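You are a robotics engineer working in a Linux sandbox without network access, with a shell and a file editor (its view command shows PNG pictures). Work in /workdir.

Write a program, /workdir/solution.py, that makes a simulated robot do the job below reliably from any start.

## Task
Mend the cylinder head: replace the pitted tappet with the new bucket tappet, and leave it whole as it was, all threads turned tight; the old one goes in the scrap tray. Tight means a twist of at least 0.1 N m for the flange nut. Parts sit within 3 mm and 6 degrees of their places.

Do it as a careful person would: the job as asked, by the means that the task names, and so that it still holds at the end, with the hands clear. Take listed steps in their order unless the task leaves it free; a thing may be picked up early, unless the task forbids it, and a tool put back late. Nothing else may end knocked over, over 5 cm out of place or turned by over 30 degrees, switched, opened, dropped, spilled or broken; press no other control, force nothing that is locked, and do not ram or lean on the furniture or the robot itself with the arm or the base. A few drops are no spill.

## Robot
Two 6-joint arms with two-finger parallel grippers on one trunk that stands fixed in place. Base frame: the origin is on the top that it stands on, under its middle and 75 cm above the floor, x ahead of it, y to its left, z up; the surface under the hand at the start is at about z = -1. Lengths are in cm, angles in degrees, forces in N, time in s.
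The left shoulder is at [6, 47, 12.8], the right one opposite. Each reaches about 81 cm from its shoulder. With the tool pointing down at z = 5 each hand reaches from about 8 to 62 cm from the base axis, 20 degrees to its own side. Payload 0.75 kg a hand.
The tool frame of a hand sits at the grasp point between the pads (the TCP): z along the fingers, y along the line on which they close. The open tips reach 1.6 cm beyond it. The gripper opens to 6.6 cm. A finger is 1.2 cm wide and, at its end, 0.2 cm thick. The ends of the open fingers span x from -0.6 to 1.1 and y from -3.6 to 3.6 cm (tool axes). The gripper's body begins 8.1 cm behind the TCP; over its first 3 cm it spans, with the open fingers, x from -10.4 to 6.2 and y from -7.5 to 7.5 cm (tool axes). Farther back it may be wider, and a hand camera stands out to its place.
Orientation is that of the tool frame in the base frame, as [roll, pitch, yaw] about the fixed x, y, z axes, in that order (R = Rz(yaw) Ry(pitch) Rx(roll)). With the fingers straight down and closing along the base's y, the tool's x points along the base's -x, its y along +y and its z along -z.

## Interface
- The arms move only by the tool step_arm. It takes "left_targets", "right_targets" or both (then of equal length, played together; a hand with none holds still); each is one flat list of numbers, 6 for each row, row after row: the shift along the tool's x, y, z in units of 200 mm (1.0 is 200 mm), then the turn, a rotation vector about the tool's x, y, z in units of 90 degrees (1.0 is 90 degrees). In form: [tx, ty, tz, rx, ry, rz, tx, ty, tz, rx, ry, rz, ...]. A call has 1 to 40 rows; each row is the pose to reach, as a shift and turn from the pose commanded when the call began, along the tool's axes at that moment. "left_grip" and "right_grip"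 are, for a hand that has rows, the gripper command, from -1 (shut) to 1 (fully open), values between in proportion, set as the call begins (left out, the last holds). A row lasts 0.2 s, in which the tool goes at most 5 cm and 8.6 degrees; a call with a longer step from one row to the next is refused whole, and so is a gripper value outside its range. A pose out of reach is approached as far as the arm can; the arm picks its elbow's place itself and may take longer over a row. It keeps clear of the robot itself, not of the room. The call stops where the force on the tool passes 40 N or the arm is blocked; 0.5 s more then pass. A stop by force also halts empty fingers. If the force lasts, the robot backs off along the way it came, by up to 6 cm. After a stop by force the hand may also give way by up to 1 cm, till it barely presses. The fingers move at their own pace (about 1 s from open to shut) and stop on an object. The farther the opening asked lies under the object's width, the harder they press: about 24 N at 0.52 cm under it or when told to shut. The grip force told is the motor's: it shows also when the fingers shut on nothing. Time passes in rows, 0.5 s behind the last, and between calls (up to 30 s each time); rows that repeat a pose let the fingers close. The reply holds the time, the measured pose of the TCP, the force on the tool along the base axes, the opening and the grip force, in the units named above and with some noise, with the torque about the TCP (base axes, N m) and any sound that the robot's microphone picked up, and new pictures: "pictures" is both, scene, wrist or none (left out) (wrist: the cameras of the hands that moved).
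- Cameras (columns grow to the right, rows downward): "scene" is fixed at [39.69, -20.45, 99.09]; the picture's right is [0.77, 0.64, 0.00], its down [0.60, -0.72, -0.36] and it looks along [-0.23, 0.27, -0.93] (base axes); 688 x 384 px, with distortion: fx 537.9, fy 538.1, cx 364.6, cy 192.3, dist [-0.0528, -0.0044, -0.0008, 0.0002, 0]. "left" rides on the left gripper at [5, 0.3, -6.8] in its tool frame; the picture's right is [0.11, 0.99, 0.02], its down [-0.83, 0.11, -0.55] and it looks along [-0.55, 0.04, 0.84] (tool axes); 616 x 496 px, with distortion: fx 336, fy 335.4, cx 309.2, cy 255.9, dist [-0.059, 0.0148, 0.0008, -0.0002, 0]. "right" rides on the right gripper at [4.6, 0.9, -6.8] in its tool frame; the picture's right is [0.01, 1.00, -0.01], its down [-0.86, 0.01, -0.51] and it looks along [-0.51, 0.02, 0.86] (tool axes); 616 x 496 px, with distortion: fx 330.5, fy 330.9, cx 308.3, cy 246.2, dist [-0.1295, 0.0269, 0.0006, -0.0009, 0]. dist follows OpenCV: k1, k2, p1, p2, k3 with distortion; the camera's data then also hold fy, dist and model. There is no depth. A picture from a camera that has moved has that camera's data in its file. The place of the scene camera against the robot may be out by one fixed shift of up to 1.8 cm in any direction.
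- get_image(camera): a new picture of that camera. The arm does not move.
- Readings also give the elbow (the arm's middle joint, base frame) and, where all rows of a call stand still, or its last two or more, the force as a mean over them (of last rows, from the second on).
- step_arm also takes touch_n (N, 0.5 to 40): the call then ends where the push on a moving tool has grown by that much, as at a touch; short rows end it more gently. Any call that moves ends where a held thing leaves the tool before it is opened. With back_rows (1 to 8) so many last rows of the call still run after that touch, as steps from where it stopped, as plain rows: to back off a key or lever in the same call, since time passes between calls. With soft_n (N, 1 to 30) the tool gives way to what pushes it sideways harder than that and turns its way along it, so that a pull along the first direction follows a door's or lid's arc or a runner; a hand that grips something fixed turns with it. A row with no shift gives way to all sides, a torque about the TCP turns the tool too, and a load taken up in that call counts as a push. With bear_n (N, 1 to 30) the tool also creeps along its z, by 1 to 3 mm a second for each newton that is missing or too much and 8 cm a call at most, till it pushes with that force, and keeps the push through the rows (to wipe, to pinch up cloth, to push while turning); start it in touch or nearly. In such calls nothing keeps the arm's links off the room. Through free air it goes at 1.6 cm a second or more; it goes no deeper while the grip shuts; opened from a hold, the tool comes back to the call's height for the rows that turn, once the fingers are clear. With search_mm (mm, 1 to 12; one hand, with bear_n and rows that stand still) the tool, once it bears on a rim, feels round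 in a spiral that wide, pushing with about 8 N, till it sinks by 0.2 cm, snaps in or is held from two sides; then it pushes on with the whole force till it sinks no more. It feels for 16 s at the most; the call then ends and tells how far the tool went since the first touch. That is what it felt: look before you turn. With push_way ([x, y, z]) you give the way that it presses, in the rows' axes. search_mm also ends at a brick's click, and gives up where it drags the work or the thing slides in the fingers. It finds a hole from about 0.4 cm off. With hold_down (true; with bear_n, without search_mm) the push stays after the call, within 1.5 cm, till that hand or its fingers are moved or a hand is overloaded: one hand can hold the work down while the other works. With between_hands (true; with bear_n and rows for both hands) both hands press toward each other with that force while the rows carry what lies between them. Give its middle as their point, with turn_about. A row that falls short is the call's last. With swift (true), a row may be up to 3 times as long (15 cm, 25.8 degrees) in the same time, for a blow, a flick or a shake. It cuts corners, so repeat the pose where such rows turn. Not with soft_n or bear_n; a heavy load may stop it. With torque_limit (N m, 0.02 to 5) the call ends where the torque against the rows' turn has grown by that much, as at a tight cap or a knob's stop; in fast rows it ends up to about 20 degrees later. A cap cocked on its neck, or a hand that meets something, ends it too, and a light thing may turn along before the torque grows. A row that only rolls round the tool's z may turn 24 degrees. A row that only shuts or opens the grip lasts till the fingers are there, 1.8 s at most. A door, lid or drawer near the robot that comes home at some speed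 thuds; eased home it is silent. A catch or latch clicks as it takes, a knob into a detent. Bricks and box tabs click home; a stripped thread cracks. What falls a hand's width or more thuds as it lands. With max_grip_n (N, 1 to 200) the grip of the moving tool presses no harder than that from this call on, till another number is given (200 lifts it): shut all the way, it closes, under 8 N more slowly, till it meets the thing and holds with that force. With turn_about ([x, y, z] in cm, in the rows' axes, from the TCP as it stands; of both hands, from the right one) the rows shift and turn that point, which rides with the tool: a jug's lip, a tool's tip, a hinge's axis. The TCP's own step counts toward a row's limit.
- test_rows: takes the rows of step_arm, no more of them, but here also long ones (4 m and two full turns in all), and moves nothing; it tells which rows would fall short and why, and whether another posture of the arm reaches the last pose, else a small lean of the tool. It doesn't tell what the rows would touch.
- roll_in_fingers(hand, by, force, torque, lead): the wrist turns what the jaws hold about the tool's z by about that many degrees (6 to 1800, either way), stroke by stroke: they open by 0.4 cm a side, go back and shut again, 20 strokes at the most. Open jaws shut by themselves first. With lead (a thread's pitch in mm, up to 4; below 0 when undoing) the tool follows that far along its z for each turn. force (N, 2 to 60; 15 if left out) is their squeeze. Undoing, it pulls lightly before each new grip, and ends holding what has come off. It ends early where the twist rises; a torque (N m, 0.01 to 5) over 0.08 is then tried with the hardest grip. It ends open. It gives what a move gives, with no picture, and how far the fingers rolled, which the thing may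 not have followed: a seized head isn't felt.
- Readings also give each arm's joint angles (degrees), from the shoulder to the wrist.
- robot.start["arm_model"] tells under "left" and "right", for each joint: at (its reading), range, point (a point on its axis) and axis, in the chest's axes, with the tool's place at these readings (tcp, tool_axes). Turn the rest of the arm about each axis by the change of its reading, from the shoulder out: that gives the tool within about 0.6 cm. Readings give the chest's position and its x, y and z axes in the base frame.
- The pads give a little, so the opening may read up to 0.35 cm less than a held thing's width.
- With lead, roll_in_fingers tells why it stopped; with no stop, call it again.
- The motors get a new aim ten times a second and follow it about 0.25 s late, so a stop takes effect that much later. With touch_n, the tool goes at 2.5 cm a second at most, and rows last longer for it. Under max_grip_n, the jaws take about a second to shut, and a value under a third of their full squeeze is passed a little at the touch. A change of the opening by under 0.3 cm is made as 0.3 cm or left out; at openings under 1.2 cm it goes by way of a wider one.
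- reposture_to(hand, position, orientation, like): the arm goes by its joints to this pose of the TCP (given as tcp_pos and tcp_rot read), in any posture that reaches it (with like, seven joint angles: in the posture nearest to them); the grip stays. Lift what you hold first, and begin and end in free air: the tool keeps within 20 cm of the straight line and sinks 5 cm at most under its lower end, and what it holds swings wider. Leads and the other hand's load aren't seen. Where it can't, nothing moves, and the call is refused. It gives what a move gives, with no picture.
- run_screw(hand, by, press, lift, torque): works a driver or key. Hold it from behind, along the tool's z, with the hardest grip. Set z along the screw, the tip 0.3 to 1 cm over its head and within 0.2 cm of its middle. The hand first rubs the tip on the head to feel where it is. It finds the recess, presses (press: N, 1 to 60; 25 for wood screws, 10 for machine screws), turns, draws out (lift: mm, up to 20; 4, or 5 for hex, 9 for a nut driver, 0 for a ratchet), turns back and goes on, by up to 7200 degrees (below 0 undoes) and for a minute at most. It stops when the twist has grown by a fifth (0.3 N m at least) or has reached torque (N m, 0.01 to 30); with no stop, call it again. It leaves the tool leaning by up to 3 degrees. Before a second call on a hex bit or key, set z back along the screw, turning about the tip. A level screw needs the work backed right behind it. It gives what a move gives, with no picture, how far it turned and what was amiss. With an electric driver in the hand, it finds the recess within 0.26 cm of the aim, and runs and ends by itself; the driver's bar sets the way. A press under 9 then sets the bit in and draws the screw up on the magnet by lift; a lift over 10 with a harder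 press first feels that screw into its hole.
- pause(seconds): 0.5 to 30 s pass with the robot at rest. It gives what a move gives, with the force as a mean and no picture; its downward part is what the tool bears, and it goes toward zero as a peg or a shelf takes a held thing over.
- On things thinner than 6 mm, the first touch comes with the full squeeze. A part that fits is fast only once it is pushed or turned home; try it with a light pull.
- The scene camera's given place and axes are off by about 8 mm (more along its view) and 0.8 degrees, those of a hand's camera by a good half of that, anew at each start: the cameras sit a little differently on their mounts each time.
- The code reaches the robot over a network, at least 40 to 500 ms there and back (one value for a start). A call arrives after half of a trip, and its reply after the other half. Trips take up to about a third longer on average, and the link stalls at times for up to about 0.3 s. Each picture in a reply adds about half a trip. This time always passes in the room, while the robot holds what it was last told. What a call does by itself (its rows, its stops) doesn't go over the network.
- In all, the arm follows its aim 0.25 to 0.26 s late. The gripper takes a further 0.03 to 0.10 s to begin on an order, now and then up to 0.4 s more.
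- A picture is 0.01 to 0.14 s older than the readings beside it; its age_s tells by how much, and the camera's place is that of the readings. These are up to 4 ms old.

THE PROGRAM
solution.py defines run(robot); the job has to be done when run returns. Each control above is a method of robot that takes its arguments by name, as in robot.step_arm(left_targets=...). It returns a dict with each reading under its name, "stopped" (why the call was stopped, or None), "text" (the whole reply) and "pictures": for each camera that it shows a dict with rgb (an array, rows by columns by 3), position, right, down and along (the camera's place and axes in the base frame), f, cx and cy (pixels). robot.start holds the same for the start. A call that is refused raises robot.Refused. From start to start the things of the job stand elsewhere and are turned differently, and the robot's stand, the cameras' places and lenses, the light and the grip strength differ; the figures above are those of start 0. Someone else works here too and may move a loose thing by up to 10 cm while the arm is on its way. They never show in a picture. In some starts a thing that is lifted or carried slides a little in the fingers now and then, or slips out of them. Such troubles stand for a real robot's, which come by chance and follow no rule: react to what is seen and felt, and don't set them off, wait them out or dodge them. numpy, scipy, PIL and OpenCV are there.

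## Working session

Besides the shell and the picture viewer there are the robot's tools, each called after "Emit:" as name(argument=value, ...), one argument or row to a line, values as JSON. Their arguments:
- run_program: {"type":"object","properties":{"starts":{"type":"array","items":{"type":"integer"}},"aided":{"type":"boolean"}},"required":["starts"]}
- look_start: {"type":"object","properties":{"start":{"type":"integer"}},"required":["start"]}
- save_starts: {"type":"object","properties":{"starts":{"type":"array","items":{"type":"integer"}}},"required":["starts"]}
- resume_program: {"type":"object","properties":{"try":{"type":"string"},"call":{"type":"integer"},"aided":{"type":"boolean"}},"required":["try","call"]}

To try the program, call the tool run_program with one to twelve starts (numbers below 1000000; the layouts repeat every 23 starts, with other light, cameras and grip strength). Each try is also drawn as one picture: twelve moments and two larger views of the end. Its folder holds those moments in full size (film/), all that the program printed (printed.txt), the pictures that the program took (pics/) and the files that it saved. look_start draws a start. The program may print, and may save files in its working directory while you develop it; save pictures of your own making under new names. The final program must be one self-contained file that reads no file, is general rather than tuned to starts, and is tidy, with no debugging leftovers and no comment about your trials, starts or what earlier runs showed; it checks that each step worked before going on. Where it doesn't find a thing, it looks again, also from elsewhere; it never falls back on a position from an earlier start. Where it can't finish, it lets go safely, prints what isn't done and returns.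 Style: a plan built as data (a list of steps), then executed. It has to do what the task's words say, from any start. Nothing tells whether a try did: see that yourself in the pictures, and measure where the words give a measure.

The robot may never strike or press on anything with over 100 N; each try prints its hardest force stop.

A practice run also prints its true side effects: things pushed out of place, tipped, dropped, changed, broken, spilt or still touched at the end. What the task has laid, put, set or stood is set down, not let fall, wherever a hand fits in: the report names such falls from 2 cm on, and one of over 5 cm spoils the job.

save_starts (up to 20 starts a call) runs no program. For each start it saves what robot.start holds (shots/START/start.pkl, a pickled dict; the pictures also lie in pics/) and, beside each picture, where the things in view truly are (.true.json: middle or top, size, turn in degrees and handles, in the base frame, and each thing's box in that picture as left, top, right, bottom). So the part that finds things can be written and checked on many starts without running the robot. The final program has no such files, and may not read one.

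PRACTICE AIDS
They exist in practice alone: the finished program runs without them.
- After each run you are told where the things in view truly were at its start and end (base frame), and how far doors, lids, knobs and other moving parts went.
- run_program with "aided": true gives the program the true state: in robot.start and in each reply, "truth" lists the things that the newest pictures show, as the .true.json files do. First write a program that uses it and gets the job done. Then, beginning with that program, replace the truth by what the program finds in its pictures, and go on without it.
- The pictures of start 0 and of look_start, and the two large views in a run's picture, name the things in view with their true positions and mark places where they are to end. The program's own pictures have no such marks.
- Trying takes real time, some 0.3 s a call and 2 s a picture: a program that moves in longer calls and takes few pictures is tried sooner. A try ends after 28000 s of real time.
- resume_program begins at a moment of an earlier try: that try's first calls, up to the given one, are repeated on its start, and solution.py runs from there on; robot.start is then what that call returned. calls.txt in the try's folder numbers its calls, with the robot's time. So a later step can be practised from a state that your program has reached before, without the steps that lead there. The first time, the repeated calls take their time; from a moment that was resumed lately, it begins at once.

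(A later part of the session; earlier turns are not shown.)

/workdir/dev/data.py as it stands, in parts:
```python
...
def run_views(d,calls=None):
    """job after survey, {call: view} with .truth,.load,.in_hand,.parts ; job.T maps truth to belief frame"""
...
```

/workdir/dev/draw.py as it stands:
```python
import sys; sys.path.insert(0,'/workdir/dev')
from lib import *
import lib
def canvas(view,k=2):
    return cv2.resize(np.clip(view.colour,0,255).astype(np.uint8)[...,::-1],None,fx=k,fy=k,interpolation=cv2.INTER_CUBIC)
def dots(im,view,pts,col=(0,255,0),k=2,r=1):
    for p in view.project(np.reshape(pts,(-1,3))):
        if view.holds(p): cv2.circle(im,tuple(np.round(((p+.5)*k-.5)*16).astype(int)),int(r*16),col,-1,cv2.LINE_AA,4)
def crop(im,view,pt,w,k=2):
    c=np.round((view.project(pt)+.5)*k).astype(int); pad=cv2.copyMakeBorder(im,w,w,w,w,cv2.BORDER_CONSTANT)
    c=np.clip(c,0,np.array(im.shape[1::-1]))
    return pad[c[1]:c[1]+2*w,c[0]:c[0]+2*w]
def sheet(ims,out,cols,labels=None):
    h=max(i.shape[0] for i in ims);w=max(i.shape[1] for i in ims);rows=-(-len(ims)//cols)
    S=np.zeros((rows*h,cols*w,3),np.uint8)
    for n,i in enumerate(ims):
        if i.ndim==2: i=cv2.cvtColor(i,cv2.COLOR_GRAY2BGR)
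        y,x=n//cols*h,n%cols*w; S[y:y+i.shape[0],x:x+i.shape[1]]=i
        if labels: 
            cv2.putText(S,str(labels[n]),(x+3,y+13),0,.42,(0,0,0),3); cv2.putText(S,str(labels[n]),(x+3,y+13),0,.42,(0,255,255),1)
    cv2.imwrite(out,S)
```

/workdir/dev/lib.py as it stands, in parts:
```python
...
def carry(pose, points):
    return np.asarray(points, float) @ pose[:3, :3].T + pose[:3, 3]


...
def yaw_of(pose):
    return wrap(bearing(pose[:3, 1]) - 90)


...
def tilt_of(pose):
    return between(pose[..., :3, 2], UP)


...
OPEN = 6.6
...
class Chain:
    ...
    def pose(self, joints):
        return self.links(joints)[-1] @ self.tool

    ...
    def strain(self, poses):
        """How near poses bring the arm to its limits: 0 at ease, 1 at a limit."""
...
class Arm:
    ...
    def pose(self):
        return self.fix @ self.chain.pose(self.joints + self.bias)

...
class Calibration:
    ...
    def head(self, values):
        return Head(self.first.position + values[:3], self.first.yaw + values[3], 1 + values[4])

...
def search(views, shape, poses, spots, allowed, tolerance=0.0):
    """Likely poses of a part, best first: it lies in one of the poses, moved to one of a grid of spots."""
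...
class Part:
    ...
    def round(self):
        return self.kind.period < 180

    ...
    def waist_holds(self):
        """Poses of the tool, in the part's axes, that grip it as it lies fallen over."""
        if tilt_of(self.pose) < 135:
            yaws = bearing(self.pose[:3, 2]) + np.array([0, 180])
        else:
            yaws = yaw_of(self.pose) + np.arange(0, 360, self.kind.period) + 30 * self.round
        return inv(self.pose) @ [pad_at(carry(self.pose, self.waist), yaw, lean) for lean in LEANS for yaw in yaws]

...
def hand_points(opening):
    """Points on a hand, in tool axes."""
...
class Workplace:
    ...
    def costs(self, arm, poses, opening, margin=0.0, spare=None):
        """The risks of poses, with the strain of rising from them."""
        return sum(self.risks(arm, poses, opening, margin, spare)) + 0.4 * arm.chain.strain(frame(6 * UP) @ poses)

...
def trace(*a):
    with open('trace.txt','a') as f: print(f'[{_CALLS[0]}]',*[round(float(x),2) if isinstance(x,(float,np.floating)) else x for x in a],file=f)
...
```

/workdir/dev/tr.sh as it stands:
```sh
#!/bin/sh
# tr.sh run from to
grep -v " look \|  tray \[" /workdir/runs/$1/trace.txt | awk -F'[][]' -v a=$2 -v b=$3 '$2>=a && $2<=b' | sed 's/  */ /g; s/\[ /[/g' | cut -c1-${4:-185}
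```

```bash
cd /workdir && cat > dev/verd.py <<'E'
import re,sys,glob,numpy as np
for d in sorted(glob.glob(f'/workdir/runs/{sys.argv[1]}_start*')):
    for l in open(d+'/trace.txt'):
        if ' verdict ' in l or ' recognise ' in l:
            m=re.search(r'\[(\d+)\] +(\w+) (.*?) (?:at|home) .* tilt ([\d.]+)(?: ERR \[(.*?)\].*ttilt (\d+))? scores (.*)',l)
            c,kind,name,tilt,err,tt,sc=m.groups(); e=np.linalg.norm([float(x) for x in err.split()]) if err else 99; sc=eval(sc)
            if kind=='recognise':
                if e<1.5 and max(s[1] for s in sc)<.5: print(d[-7:],c,name,'MISSED',tt,sc)
                continue
            best=max(sc,key=lambda s:s[1])
            flag='FALSE' if e>1.2 and best[2]>.5 else 'rej' if e>1.2 else 'LOW' if best[2]<=.5 else 'WRONG' if abs(float(tilt)-int(tt))>30 and not('tappet' in name and int(tt)==180 and float(tilt)==0) else 'ok'
            if flag!='rej': print(d[-7:],c,name.split()[-1],flag,tt,' '.join('%d:%d/%.2f'%s for s in sc))
E
python3 dev/verd.py 024 | sort -k3,3 -k5,5n | cut -c3-130
```

```text
tart0 270 cap ok 0 0:106/0.83 0:106/0.83 90:19/0.48 90:24/0.51 180:58/0.67 180:58/0.67
tart0 335 cap ok 0 0:69/0.69 0:109/0.86 90:28/0.53 90:41/0.57 180:44/0.60 180:66/0.71
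tart3 214 cap ok 0 0:104/0.83 0:-43/0.20 90:26/0.52 90:47/0.60 180:64/0.70 180:-37/0.20
tart3 316 cap ok 0 0:57/0.64 0:120/0.89 90:59/0.67 90:55/0.63 180:23/0.51 180:77/0.76
tart8 188 cap ok 0 0:-42/0.23 0:97/0.85 90:28/0.57 90:30/0.59 180:-37/0.23 180:59/0.72
tart8 252 cap ok 0 0:47/0.58 0:90/0.82 90:24/0.57 90:24/0.56 180:21/0.48 180:50/0.68
art14 335 cap ok 0 0:97/0.86 0:97/0.86 90:38/0.63 90:34/0.60 180:58/0.72 180:58/0.72
art14 375 cap ok 0 0:93/0.84 0:93/0.84 90:30/0.60 90:30/0.60 180:54/0.71 180:54/0.71
art18 223 cap ok 0 0:105/0.83 0:105/0.83 90:24/0.50 90:28/0.53 180:58/0.67 180:38/0.58
art18 308 cap ok 0 0:67/0.67 0:115/0.87 90:38/0.57 90:30/0.53 180:34/0.56 180:64/0.70
art21 222 cap ok 0 0:60/0.64 0:99/0.80 90:36/0.56 90:24/0.50 180:33/0.55 180:58/0.67
art21 369 cap ok 0 0:45/0.58 0:118/0.87 90:56/0.65 90:53/0.62 180:21/0.49 180:77/0.75
tart0 241 cap ok 90 0:7/0.43 0:-1/0.40 90:49/0.60 90:71/0.72 180:5/0.42 180:-9/0.36
tart0 252 cap ok 90 0:-35/0.25 0:8/0.43 90:45/0.61 90:83/0.73 180:-16/0.33 180:5/0.42
tart3 303 cap ok 90 0:4/0.42 0:15/0.47 90:49/0.63 90:88/0.76 180:-4/0.38 180:6/0.43
tart8 237 cap ok 90 0:-57/0.17 0:-4/0.37 90:60/0.71 90:36/0.58 180:-49/0.17 180:-10/0.34
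art14 238 cap ok 90 0:-3/0.37 0:10/0.45 90:34/0.59 90:66/0.72 180:-13/0.32 180:4/0.42
art14 251 cap ok 90 0:-5/0.37 0:3/0.41 90:34/0.59 90:73/0.76 180:-3/0.37 180:2/0.41
art14 264 cap ok 90 0:-16/0.32 0:0/0.40 90:31/0.58 90:73/0.77 180:-10/0.34 180:4/0.42
art14 279 cap ok 90 0:-6/0.36 0:-1/0.39 90:31/0.59 90:69/0.76 180:-12/0.34 180:-3/0.38
art14 293 cap ok 90 0:-11/0.34 0:-1/0.39 90:33/0.60 90:70/0.77 180:-9/0.35 180:10/0.45
art14 307 cap ok 90 0:-2/0.39 0:-2/0.39 90:29/0.58 90:67/0.75 180:-5/0.37 180:2/0.41
art14 321 cap ok 90 0:1/0.40 0:8/0.44 90:35/0.61 90:69/0.74 180:-6/0.36 180:4/0.42
art14 358 cap ok 90 0:-36/0.22 0:9/0.43 90:45/0.63 90:64/0.77 180:-41/0.19 180:-1/0.38
art18 210 cap ok 90 0:-12/0.35 0:15/0.47 90:96/0.78 90:56/0.65 180:0/0.40 180:17/0.47
art18 267 cap ok 90 0:-13/0.35 0:17/0.47 90:61/0.66 90:89/0.79 180:-19/0.31 180:10/0.44
art18 282 cap ok 90 0:-15/0.33 0:-2/0.38 90:41/0.60 90:80/0.75 180:-10/0.33 180:-5/0.37
art18 295 cap ok 90 0:0/0.40 0:12/0.45 90:53/0.66 90:91/0.76 180:-21/0.31 180:2/0.41
art21 190 cap ok 90 0:-22/0.31 0:12/0.45 90:61/0.65 90:83/0.76 180:-17/0.32 180:5/0.42
art21 207 cap ok 90 0:-6/0.37 0:-2/0.39 90:30/0.58 90:71/0.76 180:-7/0.36 180:-3/0.38
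art21 313 cap ok 90 0:-3/0.38 0:9/0.44 90:35/0.55 90:76/0.69 180:-9/0.36 180:4/0.41
art21 327 cap ok 90 0:-5/0.38 0:10/0.44 90:40/0.58 90:85/0.73 180:-8/0.36 180:9/0.44
art21 341 cap ok 90 0:4/0.42 0:10/0.44 90:41/0.58 90:82/0.72 180:9/0.44 180:12/0.45
art21 355 cap ok 90 0:-24/0.29 0:-3/0.38 90:67/0.74 90:73/0.78 180:-15/0.31 180:-11/0.34
tart3 290 cap ok 180 0:77/0.72 0:47/0.59 90:33/0.55 90:58/0.65 180:93/0.84 180:60/0.68
art14 222 cap ok 180 0:-27/0.28 0:63/0.71 90:24/0.56 90:16/0.51 180:-23/0.28 180:66/0.76
art18 196 cap ok 180 0:60/0.70 0:-57/0.18 90:23/0.54 90:18/0.52 180:68/0.77 180:-42/0.21
art21 300 cap ok 180 0:-50/0.19 0:54/0.62 90:19/0.49 90:33/0.53 180:-44/0.20 180:87/0.78
art18 233 fourth nut MISSED 98 [(0, 0.33), (0, 0.29), (96, 0.37), (96, 0.48), (180, 0.41), (180, 0.4)]
art18 239 fourth nut MISSED 98 [(0, 0.37), (0, 0.33), (96, 0.41), (96, 0.48), (180, 0.31), (180, 0.3)]
art18 242 fourth nut MISSED 98 [(0, 0.34), (0, 0.36), (96, 0.35), (96, 0.46), (180, 0.37), (180, 0.39)]
art18 249 fourth nut MISSED 99 [(0, 0.31), (0, 0.38), (96, 0.36), (96, 0.47), (180, 0.28), (180, 0.37)]
tart0 354 new tappet MISSED 90 [(0, 0.41), (90, 0.47), (90, 0.47)]
tart0 229 nut ok 0 0:72/0.73 0:79/0.77 96:-28/0.26 96:-16/0.30 180:22/0.58 180:32/0.65
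tart0 276 nut ok 0 0:64/0.70 0:66/0.71 96:-19/0.29 96:-16/0.30 180:15/0.53 180:14/0.52
tart0 288 nut FALSE None 0:22/0.49 0:24/0.50 96:-6/0.37 96:-18/0.31 180:58/0.84 180:57/0.83
tart0 323 nut ok 0 0:58/0.70 0:69/0.76 96:-6/0.36 96:-13/0.33 180:12/0.49 180:13/0.50
tart0 418 nut FALSE 0 0:-44/0.22 0:-38/0.24 96:13/0.48 96:24/0.53 180:-25/0.20 180:-21/0.24
tart3 203 nut ok 0 0:68/0.74 0:68/0.74 96:-1/0.39 96:-16/0.32 180:-14/0.30 180:-12/0.32
tart3 241 nut FALSE None 0:-1/0.40 0:4/0.42 96:-13/0.32 96:-8/0.35 180:55/0.81 180:57/0.82
tart3 279 nut ok 0 0:72/0.77 0:70/0.76 96:-15/0.31 96:-21/0.28 180:-8/0.34 180:1/0.41
tart3 339 nut ok 0 0:49/0.63 0:45/0.61 96:-22/0.29 96:-22/0.28 180:18/0.55 180:17/0.55
tart3 361 nut FALSE 0 0:4/0.46 0:7/0.53 96:-8/0.14 96:0/0.00 180:0/0.25 180:0/0.42
tart8 150 nut FALSE None 0:14/0.47 0:18/0.49 96:-18/0.30 96:6/0.43 180:54/0.82 180:55/0.82
tart8 177 nut ok 0 0:64/0.71 0:66/0.72 96:-10/0.34 96:-26/0.24 180:18/0.55 180:23/0.58
tart8 226 nut ok 0 0:70/0.76 0:75/0.78 96:-27/0.27 96:-21/0.28 180:2/0.42 180:4/0.43
tart8 297 nut LOW 0 0:7/0.41 0:10/0.43 96:2/0.42 96:-40/0.17 180:2/0.43 180:3/0.43
tart8 300 nut ok 0 0:26/0.51 0:23/0.50 96:-8/0.35 96:-9/0.34 180:10/0.49 180:4/0.45
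art14 346 nut ok 0 0:65/0.71 0:69/0.73 96:-13/0.33 96:5/0.40 180:19/0.56 180:22/0.58
art21 179 nut ok 0 0:58/0.68 0:62/0.70 96:-5/0.37 96:-13/0.33 180:19/0.55 180:18/0.54
art21 286 nut ok 0 0:59/0.69 0:69/0.73 96:-8/0.36 96:-13/0.33 180:24/0.60 180:24/0.60
art21 425 nut ok 0 0:37/0.57 0:40/0.59 96:-25/0.26 96:-15/0.32 180:15/0.53 180:27/0.63
art21 464 nut FALSE 92 0:7/0.48 0:-38/0.24 96:32/0.55 96:-14/0.32 180:-19/0.25 180:-16/0.27
tart0 214 nut ok 95 0:-9/0.36 0:-16/0.34 96:46/0.65 96:8/0.45 180:0/0.40 180:-6/0.36
tart0 306 nut ok 95 0:0/0.40 0:-5/0.37 96:-4/0.38 96:43/0.64 180:-11/0.33 180:-9/0.34
tart0 391 nut FALSE 95 0:7/0.54 0:7/0.54 96:1/0.41 96:-16/0.31 180:-9/0.32 180:-10/0.31
tart3 174 nut ok 95 0:-2/0.39 0:-4/0.38 96:-6/0.36 96:59/0.72 180:-5/0.36 180:-4/0.37
tart3 187 nut ok 95 0:11/0.46 0:11/0.46 96:-2/0.39 96:54/0.68 180:-2/0.39 180:4/0.43
tart3 264 nut ok 95 0:-2/0.40 0:-3/0.39 96:41/0.62 96:-7/0.35 180:-1/0.39 180:-6/0.35
tart8 277 nut FALSE 95 0:-27/0.26 0:-30/0.25 96:37/0.59 96:15/0.49 180:-18/0.27 180:-18/0.27
art18 184 nut ok 95 0:-5/0.37 0:6/0.43 96:27/0.55 96:25/0.54 180:-6/0.36 180:-7/0.35
art21 236 nut ok 95 0:-1/0.40 0:-6/0.37 96:1/0.40 96:43/0.63 180:-1/0.39 180:3/0.42
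art21 253 nut ok 95 0:5/0.43 0:6/0.43 96:5/0.43 96:29/0.59 180:1/0.40 180:-7/0.34
art21 272 nut ok 95 0:-2/0.39 0:-5/0.38 96:-1/0.40 96:46/0.63 180:6/0.44 180:9/0.46
art18 254 nut FALSE 99 0:-35/0.22 0:-31/0.24 96:42/0.57 96:15/0.47 180:-32/0.19 180:-30/0.19
tart8 163 nut ok 100 0:-5/0.38 0:-1/0.40 96:52/0.67 96:-8/0.36 180:7/0.44 180:-4/0.37
tart8 213 nut ok 100 0:-11/0.34 0:-5/0.37 96:-16/0.31 96:42/0.65 180:-8/0.35 180:-5/0.37
art14 159 nut ok 100 0:16/0.48 0:16/0.48 96:-2/0.39 96:47/0.71 180:6/0.44 180:2/0.41
art14 175 nut ok 100 0:2/0.41 0:3/0.42 96:-4/0.37 96:43/0.65 180:-9/0.34 180:-2/0.39
art14 476 nut ok 100 0:15/0.48 0:16/0.48 96:6/0.43 96:37/0.64 180:-6/0.36 180:-10/0.33
tart8 199 nut ok 180 0:30/0.54 0:28/0.53 96:-19/0.29 96:-23/0.27 180:59/0.84 180:59/0.84
tart3 254 second nut MISSED 95 [(0, 0.36), (0, 0.28), (96, 0.48), (96, 0.34), (180, 0.46), (180, 0.41)]
tart3 256 second nut MISSED 95 [(0, 0.33), (0, 0.34), (96, 0.47), (96, 0.37), (180, 0.47), (180, 0.38)]
tart3 260 second nut MISSED 95 [(0, 0.28), (0, 0.33), (96, 0.49), (96, 0.42), (180, 0.44), (180, 0.4)]
art21 268 second nut MISSED 95 [(0, 0.31), (0, 0.33), (96, 0.43), (96, 0.45), (180, 0.39), (180, 0.42)]
tart0 31 tappet ok 0 0:57/0.76 90:-13/0.33 90:-13/0.33
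tart0 433 tappet ok 0 0:69/0.75 90:-21/0.30 90:-21/0.30
tart3 31 tappet ok 0 0:78/0.84 90:-22/0.30 90:-21/0.30
tart3 414 tappet FALSE 0 0:-11/0.34 90:20/0.49 90:35/0.57
tart8 266 tappet ok 0 0:66/0.73 90:-2/0.39 90:-2/0.39
tart8 31 tappet ok 0 0:55/0.70 90:-4/0.36 90:-4/0.36
tart8 314 tappet ok 0 0:68/0.81 90:-9/0.34 90:-9/0.34
art14 31 tappet ok 0 0:69/0.77 90:-24/0.29 90:-24/0.29
art18 30 tappet ok 0 0:72/0.83 90:-14/0.32 90:-13/0.32
art21 30 tappet ok 0 0:78/0.83 90:-37/0.23 90:-37/0.23
art21 409 tappet FALSE 0 0:-46/0.16 90:32/0.54 90:28/0.54
tart0 359 tappet ok 90 0:-5/0.37 90:37/0.57 90:34/0.57
art18 338 tappet LOW 90 0:-8/0.36 90:2/0.41 90:5/0.42
art18 343 tappet LOW 90 0:-5/0.37 90:12/0.46 90:12/0.46
art18 346 tappet LOW 90 0:-16/0.33 90:1/0.41 90:2/0.42
tart0 374 tappet ok 180 0:60/0.78 90:-34/0.22 90:-36/0.21
tart3 328 tappet ok 180 0:79/0.81 90:14/0.47 90:15/0.47
art18 322 tappet ok 180 0:67/0.80 90:-14/0.33 90:-13/0.33
tart0 205 third nut MISSED 95 [(0, 0.33), (0, 0.33), (96, 0.48), (96, 0.38), (180, 0.34), (180, 0.34)]
art18 179 third nut MISSED 95 [(0, 0.31), (0, 0.29), (96, 0.44), (96, 0.45), (180, 0.35), (180, 0.31)]
```

```bash
cd /workdir && dev/tr.sh 024_start14 238 251 150 | grep -v route; for a in "0 384 391" "0 401 404" "3 359 361" "8 275 277" "8 290 300" "21 447 450"; do set -- $a; dev/tr.sh 024_start$1 $2 $3 200| grep -v "route\|STEP\|GAVE\|TROUB\|verdict" | sed 's/ERR.*scores//; s/candidate [a-z]* nut/c/' | cut -c1-150| head -9; done; cd dev; python3 - <<'E'
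from data import *
ims=[];lab=[]
for k,c in ((0,385),(0,402),(3,360),(8,276),(8,291),(21,448)):
    for cc in (c,c+1):
        job,V=run_views(f'024_start{k}',[cc])
        if V: break
    v=V[cc]; ims.append(canvas(v,1)[:400,60:560]); lab.append(f'{k} {cc}')
sheet(ims,'../view/a.png',3,lab)
E
```

```text
[238] verdict first bearing cap at [31.91 -40.85 0.94] tilt 90.0 ERR [0.13 0.03 0.1 ] 0 ttilt 90 scores [(0, -3, 0.37), (0, 10, 0.45), (90, 34, 0.59),
[238] fetch first bearing cap right cost 1.06 yaw 132.45 lean 90.0
[239] sight first bearing cap at [31.87 -40.86 0.86] tilt 90.0 ERR [-0.1 0.04 0.23] 0 ttilt 90 score 0.59 moved [-0.05 -0.01 -0.08]
[240] sight first bearing cap at [31.86 -40.83 0.85] tilt 90.0 ERR [-0.13 0.03 0.23] -1 ttilt 90 score 0.6 moved [-0.01 0.03 -0.01]
[242] hold first bearing cap at [31.91 -40.79 0.85] tilt 89.5 ERR [-0.19 0.04 0.24] -103 ttilt 90 score 0.6 slid [0. -0. -0.] [-0.53 0.54 -0.02]
[243] free_place first bearing cap [32.59 -41.65 1.19] -47.95 tilt 90.0 room 3.79 cost 0.17
[244] hold first bearing cap at [31.94 -41.06 7.27] tilt 89.6 ERR [-0.19 0.01 0.22] -147 ttilt 90 score 0.66 slid [0.01 -0.01 -0.01] [-1.05 0.19 -0.36
[246] press [0.03 -0.02 -0.3 ] [2. 2.9 20. ] None
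[250] recognise first bearing cap at [32.11 -41.11 1.04] tilt 90.0 ERR [-0.12 -0.03 0. ] 0 ttilt 90 scores [(0, 0.32), (0, 0.4), (90, 0.6), (90, 0.78)
[251] verdict first bearing cap at [31.96 -41.12 0.88] tilt 90.0 ERR [-0.08 0.15 0.26] 0 ttilt 90 scores [(0, -5, 0.37), (0, 3, 0.41), (90, 34, 0.59),
[251] fetch first bearing cap right cost 1.27 yaw 131.06 lean 90.0
[384] DROPPED third nut [([15.1, -9.0, 13.2], -100.0, 0)]
[385] c 0.24 [20.98 -15.02 -1.17] 96.0
[385] c 0.22 [20.98 -13.22 -1.17] 96.0
[385] c 0.22 [19.48 -3.62 -1.17] 96.0
[386] recognise third nut at [20.22 -14. -0.59] tilt 180.0  [(0, 0.28), (0, 0.34), (96, 0.36), (96, 0.37), (180, 0.39), (180, 0.38)]
[387] recognise third nut at [20.43 -12.48 -0.4 ] tilt 96.0  [(0, 0.38), (0, 0.36), (96, 0.42), (96, 0.41), (180, 0.33), (180, 0.34)]
[388] c 0.21 [21.18 -14.12 -1.17] 96.0
[388] c 0.14 [19.08 -12.92 -1.17] 96.0
[388] c 0.14 [20.28 6.28 -1.17] 96.0
[401] DROPPED fourth nut [([9.9, -16.1, 8.8], -92.0, 95)]
[402] c 0.28 [6.21 -16.07 -1.17] 96.0
[402] c 0.23 [6.21 -13.97 -1.17] 96.0
[402] c 0.23 [4.41 3.73 -1.17] 96.0
[403] recognise fourth nut at [6.82 -15.17 -0.39] tilt 96.0  [(0, 0.25), (0, 0.29), (96, 0.41), (96, 0.39), (180, 0.29), (180, 0.35)]
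[404] recognise fourth nut home [-13.95 3.15 -13.39] tilt 0.0  [(0, 0.45), (0, 0.36), (96, 0.39), (96, 0.28), (180, 0.29), (180, 0.27)]
[359] DROPPED second nut [([8.8, -17.3, 9.3], 172.0, 95)]
[360] c 0.23 [8.37 -4.06 -0.76] 96.0
[360] c 0.23 [26.67 -24.46 -0.76] 96.0
[360] c 0.22 [5.37 -16.06 -0.76] 0.0
[361] recognise second nut home [2.21 -7.78 -13.93] tilt 0.0  [(0, 0.44), (0, 0.6), (96, 0.0), (96, 0.0), (180, 0.51), (180, 0.5)]
[361] fetch second nut right cost 105.85 yaw 5.82 lean 16.0
[361] fetch second nut right cost 105.85 yaw 5.82 lean 16.0
[361] fetch second nut right cost 105.85 yaw 5.82 lean 16.0
[361] fetch second nut right cost 105.85 yaw 5.82 lean 16.0
[275] DROPPED third nut [([14.3, 5.3, 10.0], 102.0, 95)]
[276] c 0.26 [-3.49 3.16 -0.46] 96.0
[276] c 0.26 [-1.69 3.16 -0.46] 96.0
[276] c 0.26 [8.21 5.86 -0.46] 96.0
[277] recognise third nut at [-2.98 3.11 0.33] tilt 96.0  [(0, 0.29), (0, 0.24), (96, 0.63), (96, 0.51), (180, 0.28), (180, 0.27)]
[277] fetch third nut left cost 203.14 yaw -87.06 lean 63.0
[277] fetch third nut left cost 203.14 yaw -87.06 lean 63.0
[277] fetch third nut left cost 203.14 yaw -87.06 lean 63.0
[277] fetch third nut left cost 203.14 yaw -87.06 lean 63.0
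[290] DROPPED fourth nut [([19.1, 2.3, 9.9], -66.0, 0)]
[291] c 0.34 [23.52 -13.09 -0.46] 96.0
[291] c 0.33 [18.72 2.51 8.95] 180.0
[291] c 0.23 [24.72 5.21 -0.46] 96.0
[293] recognise fourth nut at [22.17 -12.37 0.33] tilt 96.0  [(0, 0.26), (0, 0.3), (96, 0.27), (96, 0.52), (180, 0.29), (180, 0.33)]
[296] recognise fourth nut home [1.69 -4.64 -5.83] tilt 180.0  [(0, 0.72), (0, 0.72), (96, 0.54), (96, 0.26), (180, 0.73), (180, 0.75)]
[298] c 0.2 [18.62 2.81 8.95] 0.0
[298] c 0.12 [23.42 6.41 -0.46] 0.0
[298] c 0.1 [21.92 19.91 -0.46] 96.0
[447] DROPPED second nut [([17.3, 0.3, 8.9], -163.0, 92)]
[448] c 0.28 [20.2 9.84 -0.89] 180.0
[448] c 0.25 [19.3 11.04 -0.89] 96.0
[448] c 0.23 [19.9 -1.26 -0.89] 96.0
[449] recognise second nut at [19.84 9.76 -0.3 ] tilt 180.0  [(0, 0.12), (0, 0.14), (96, 0.39), (96, 0.36), (180, 0.48), (180, 0.16)]
[450] recognise second nut at [19.76 9.75 -0.31] tilt 0.0  [(0, 0.29), (0, 0.34), (96, 0.0), (96, 0.11), (180, 0.28), (180, 0.28)]
```

View /workdir/view/a.png

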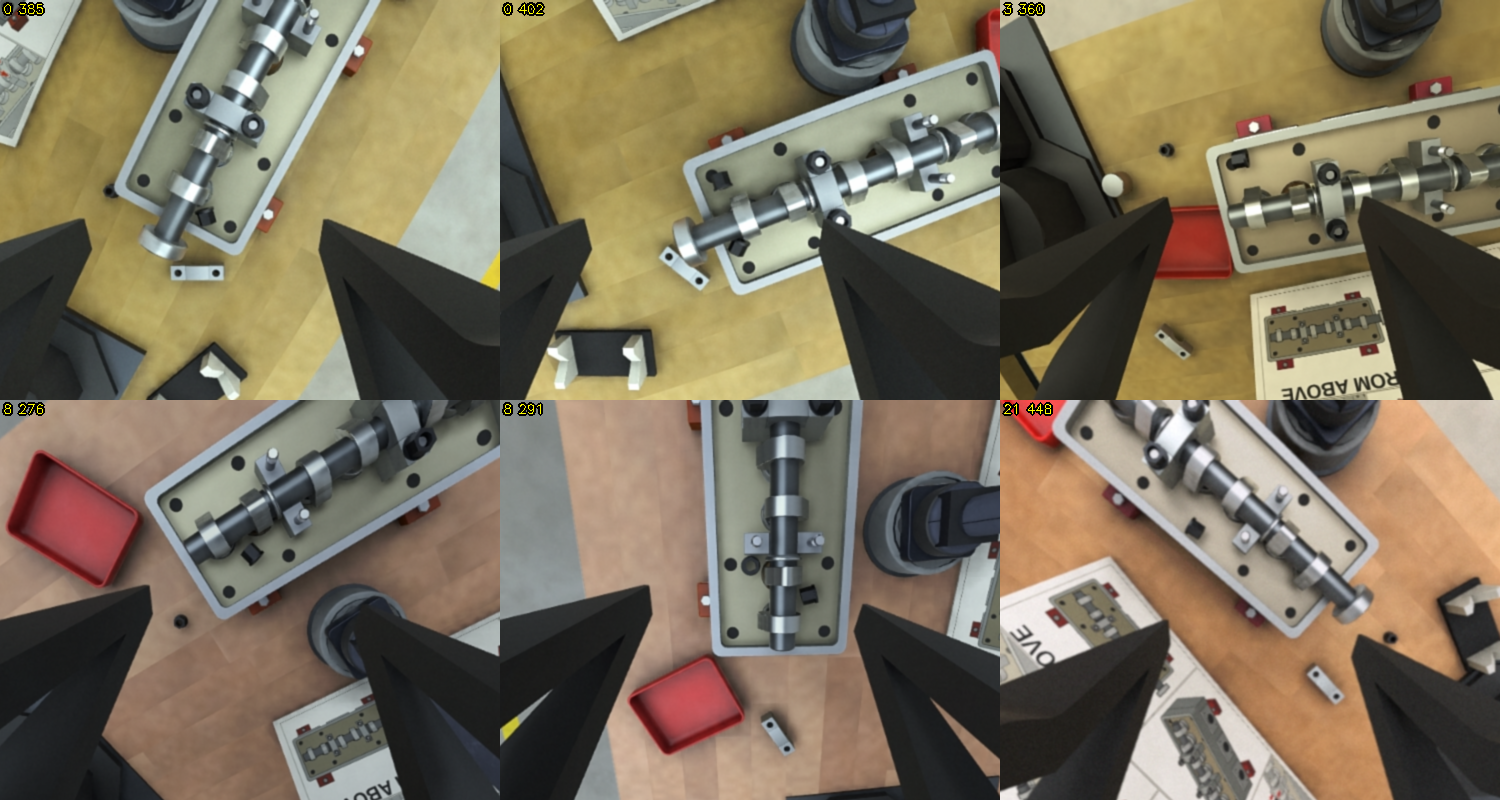

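```bash
cd /workdir/dev; python3 - <<'E'
from data import *
job,V=run_views('024_start14',[244,252])
part=job.parts['first bearing cap']; arm=job.arms[0]; arm.load=None
for c,v in V.items():
    for n,(p,s) in v.parts.items():
        if n in job.parts: job.parts[n].pose,job.parts[n].state=p,s
    print(c,part.pose[:3,2], v.in_hand[:3,2])
H=part.waist_holds(); P=part.pose@H
for h,p,c,s in list(zip(H,P,job.costs(arm,P,OPEN,spare=part),arm.chain.strain(P)))[-8:]: print(round(tilt_of(h)),round(yaw_of(p)),p[:3,2],round(c,2),round(s,2),carry(p,hand_points(OPEN))[:,2].min()-job.head.bench)
print(carry(part.pose,part.waist),job.head.bench)
E
```

```text
244 [ 0.67 -0.74  0.01] [ 1.   -0.01 -0.01]
252 [ 0.66 -0.75  0.  ] [ 1.   -0.01 -0.01]
66 -49 [ 0.27 -0.31 -0.91] 2.85 0.0 -0.10306904002425266
114 131 [-0.27  0.31 -0.91] 2.85 0.0 -0.10306904002425243
114 -49 [-0.27  0.31 -0.91] 2.0 0.0 -0.06239537571667264
66 131 [ 0.27 -0.31 -0.91] 2.0 0.0 -0.06239537571667242
57 -49 [ 0.36 -0.41 -0.84] 3.87 0.0 -0.14522165522709796
123 131 [-0.36  0.41 -0.84] 3.88 0.01 -0.1452216552270975
123 -49 [-0.36  0.41 -0.84] 2.58 0.0 -0.09075775172559486
57 131 [ 0.36 -0.41 -0.84] 2.58 0.0 -0.09075775172559464
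[ 31.96 -41.12   0.88] 0.34343124765635835
```

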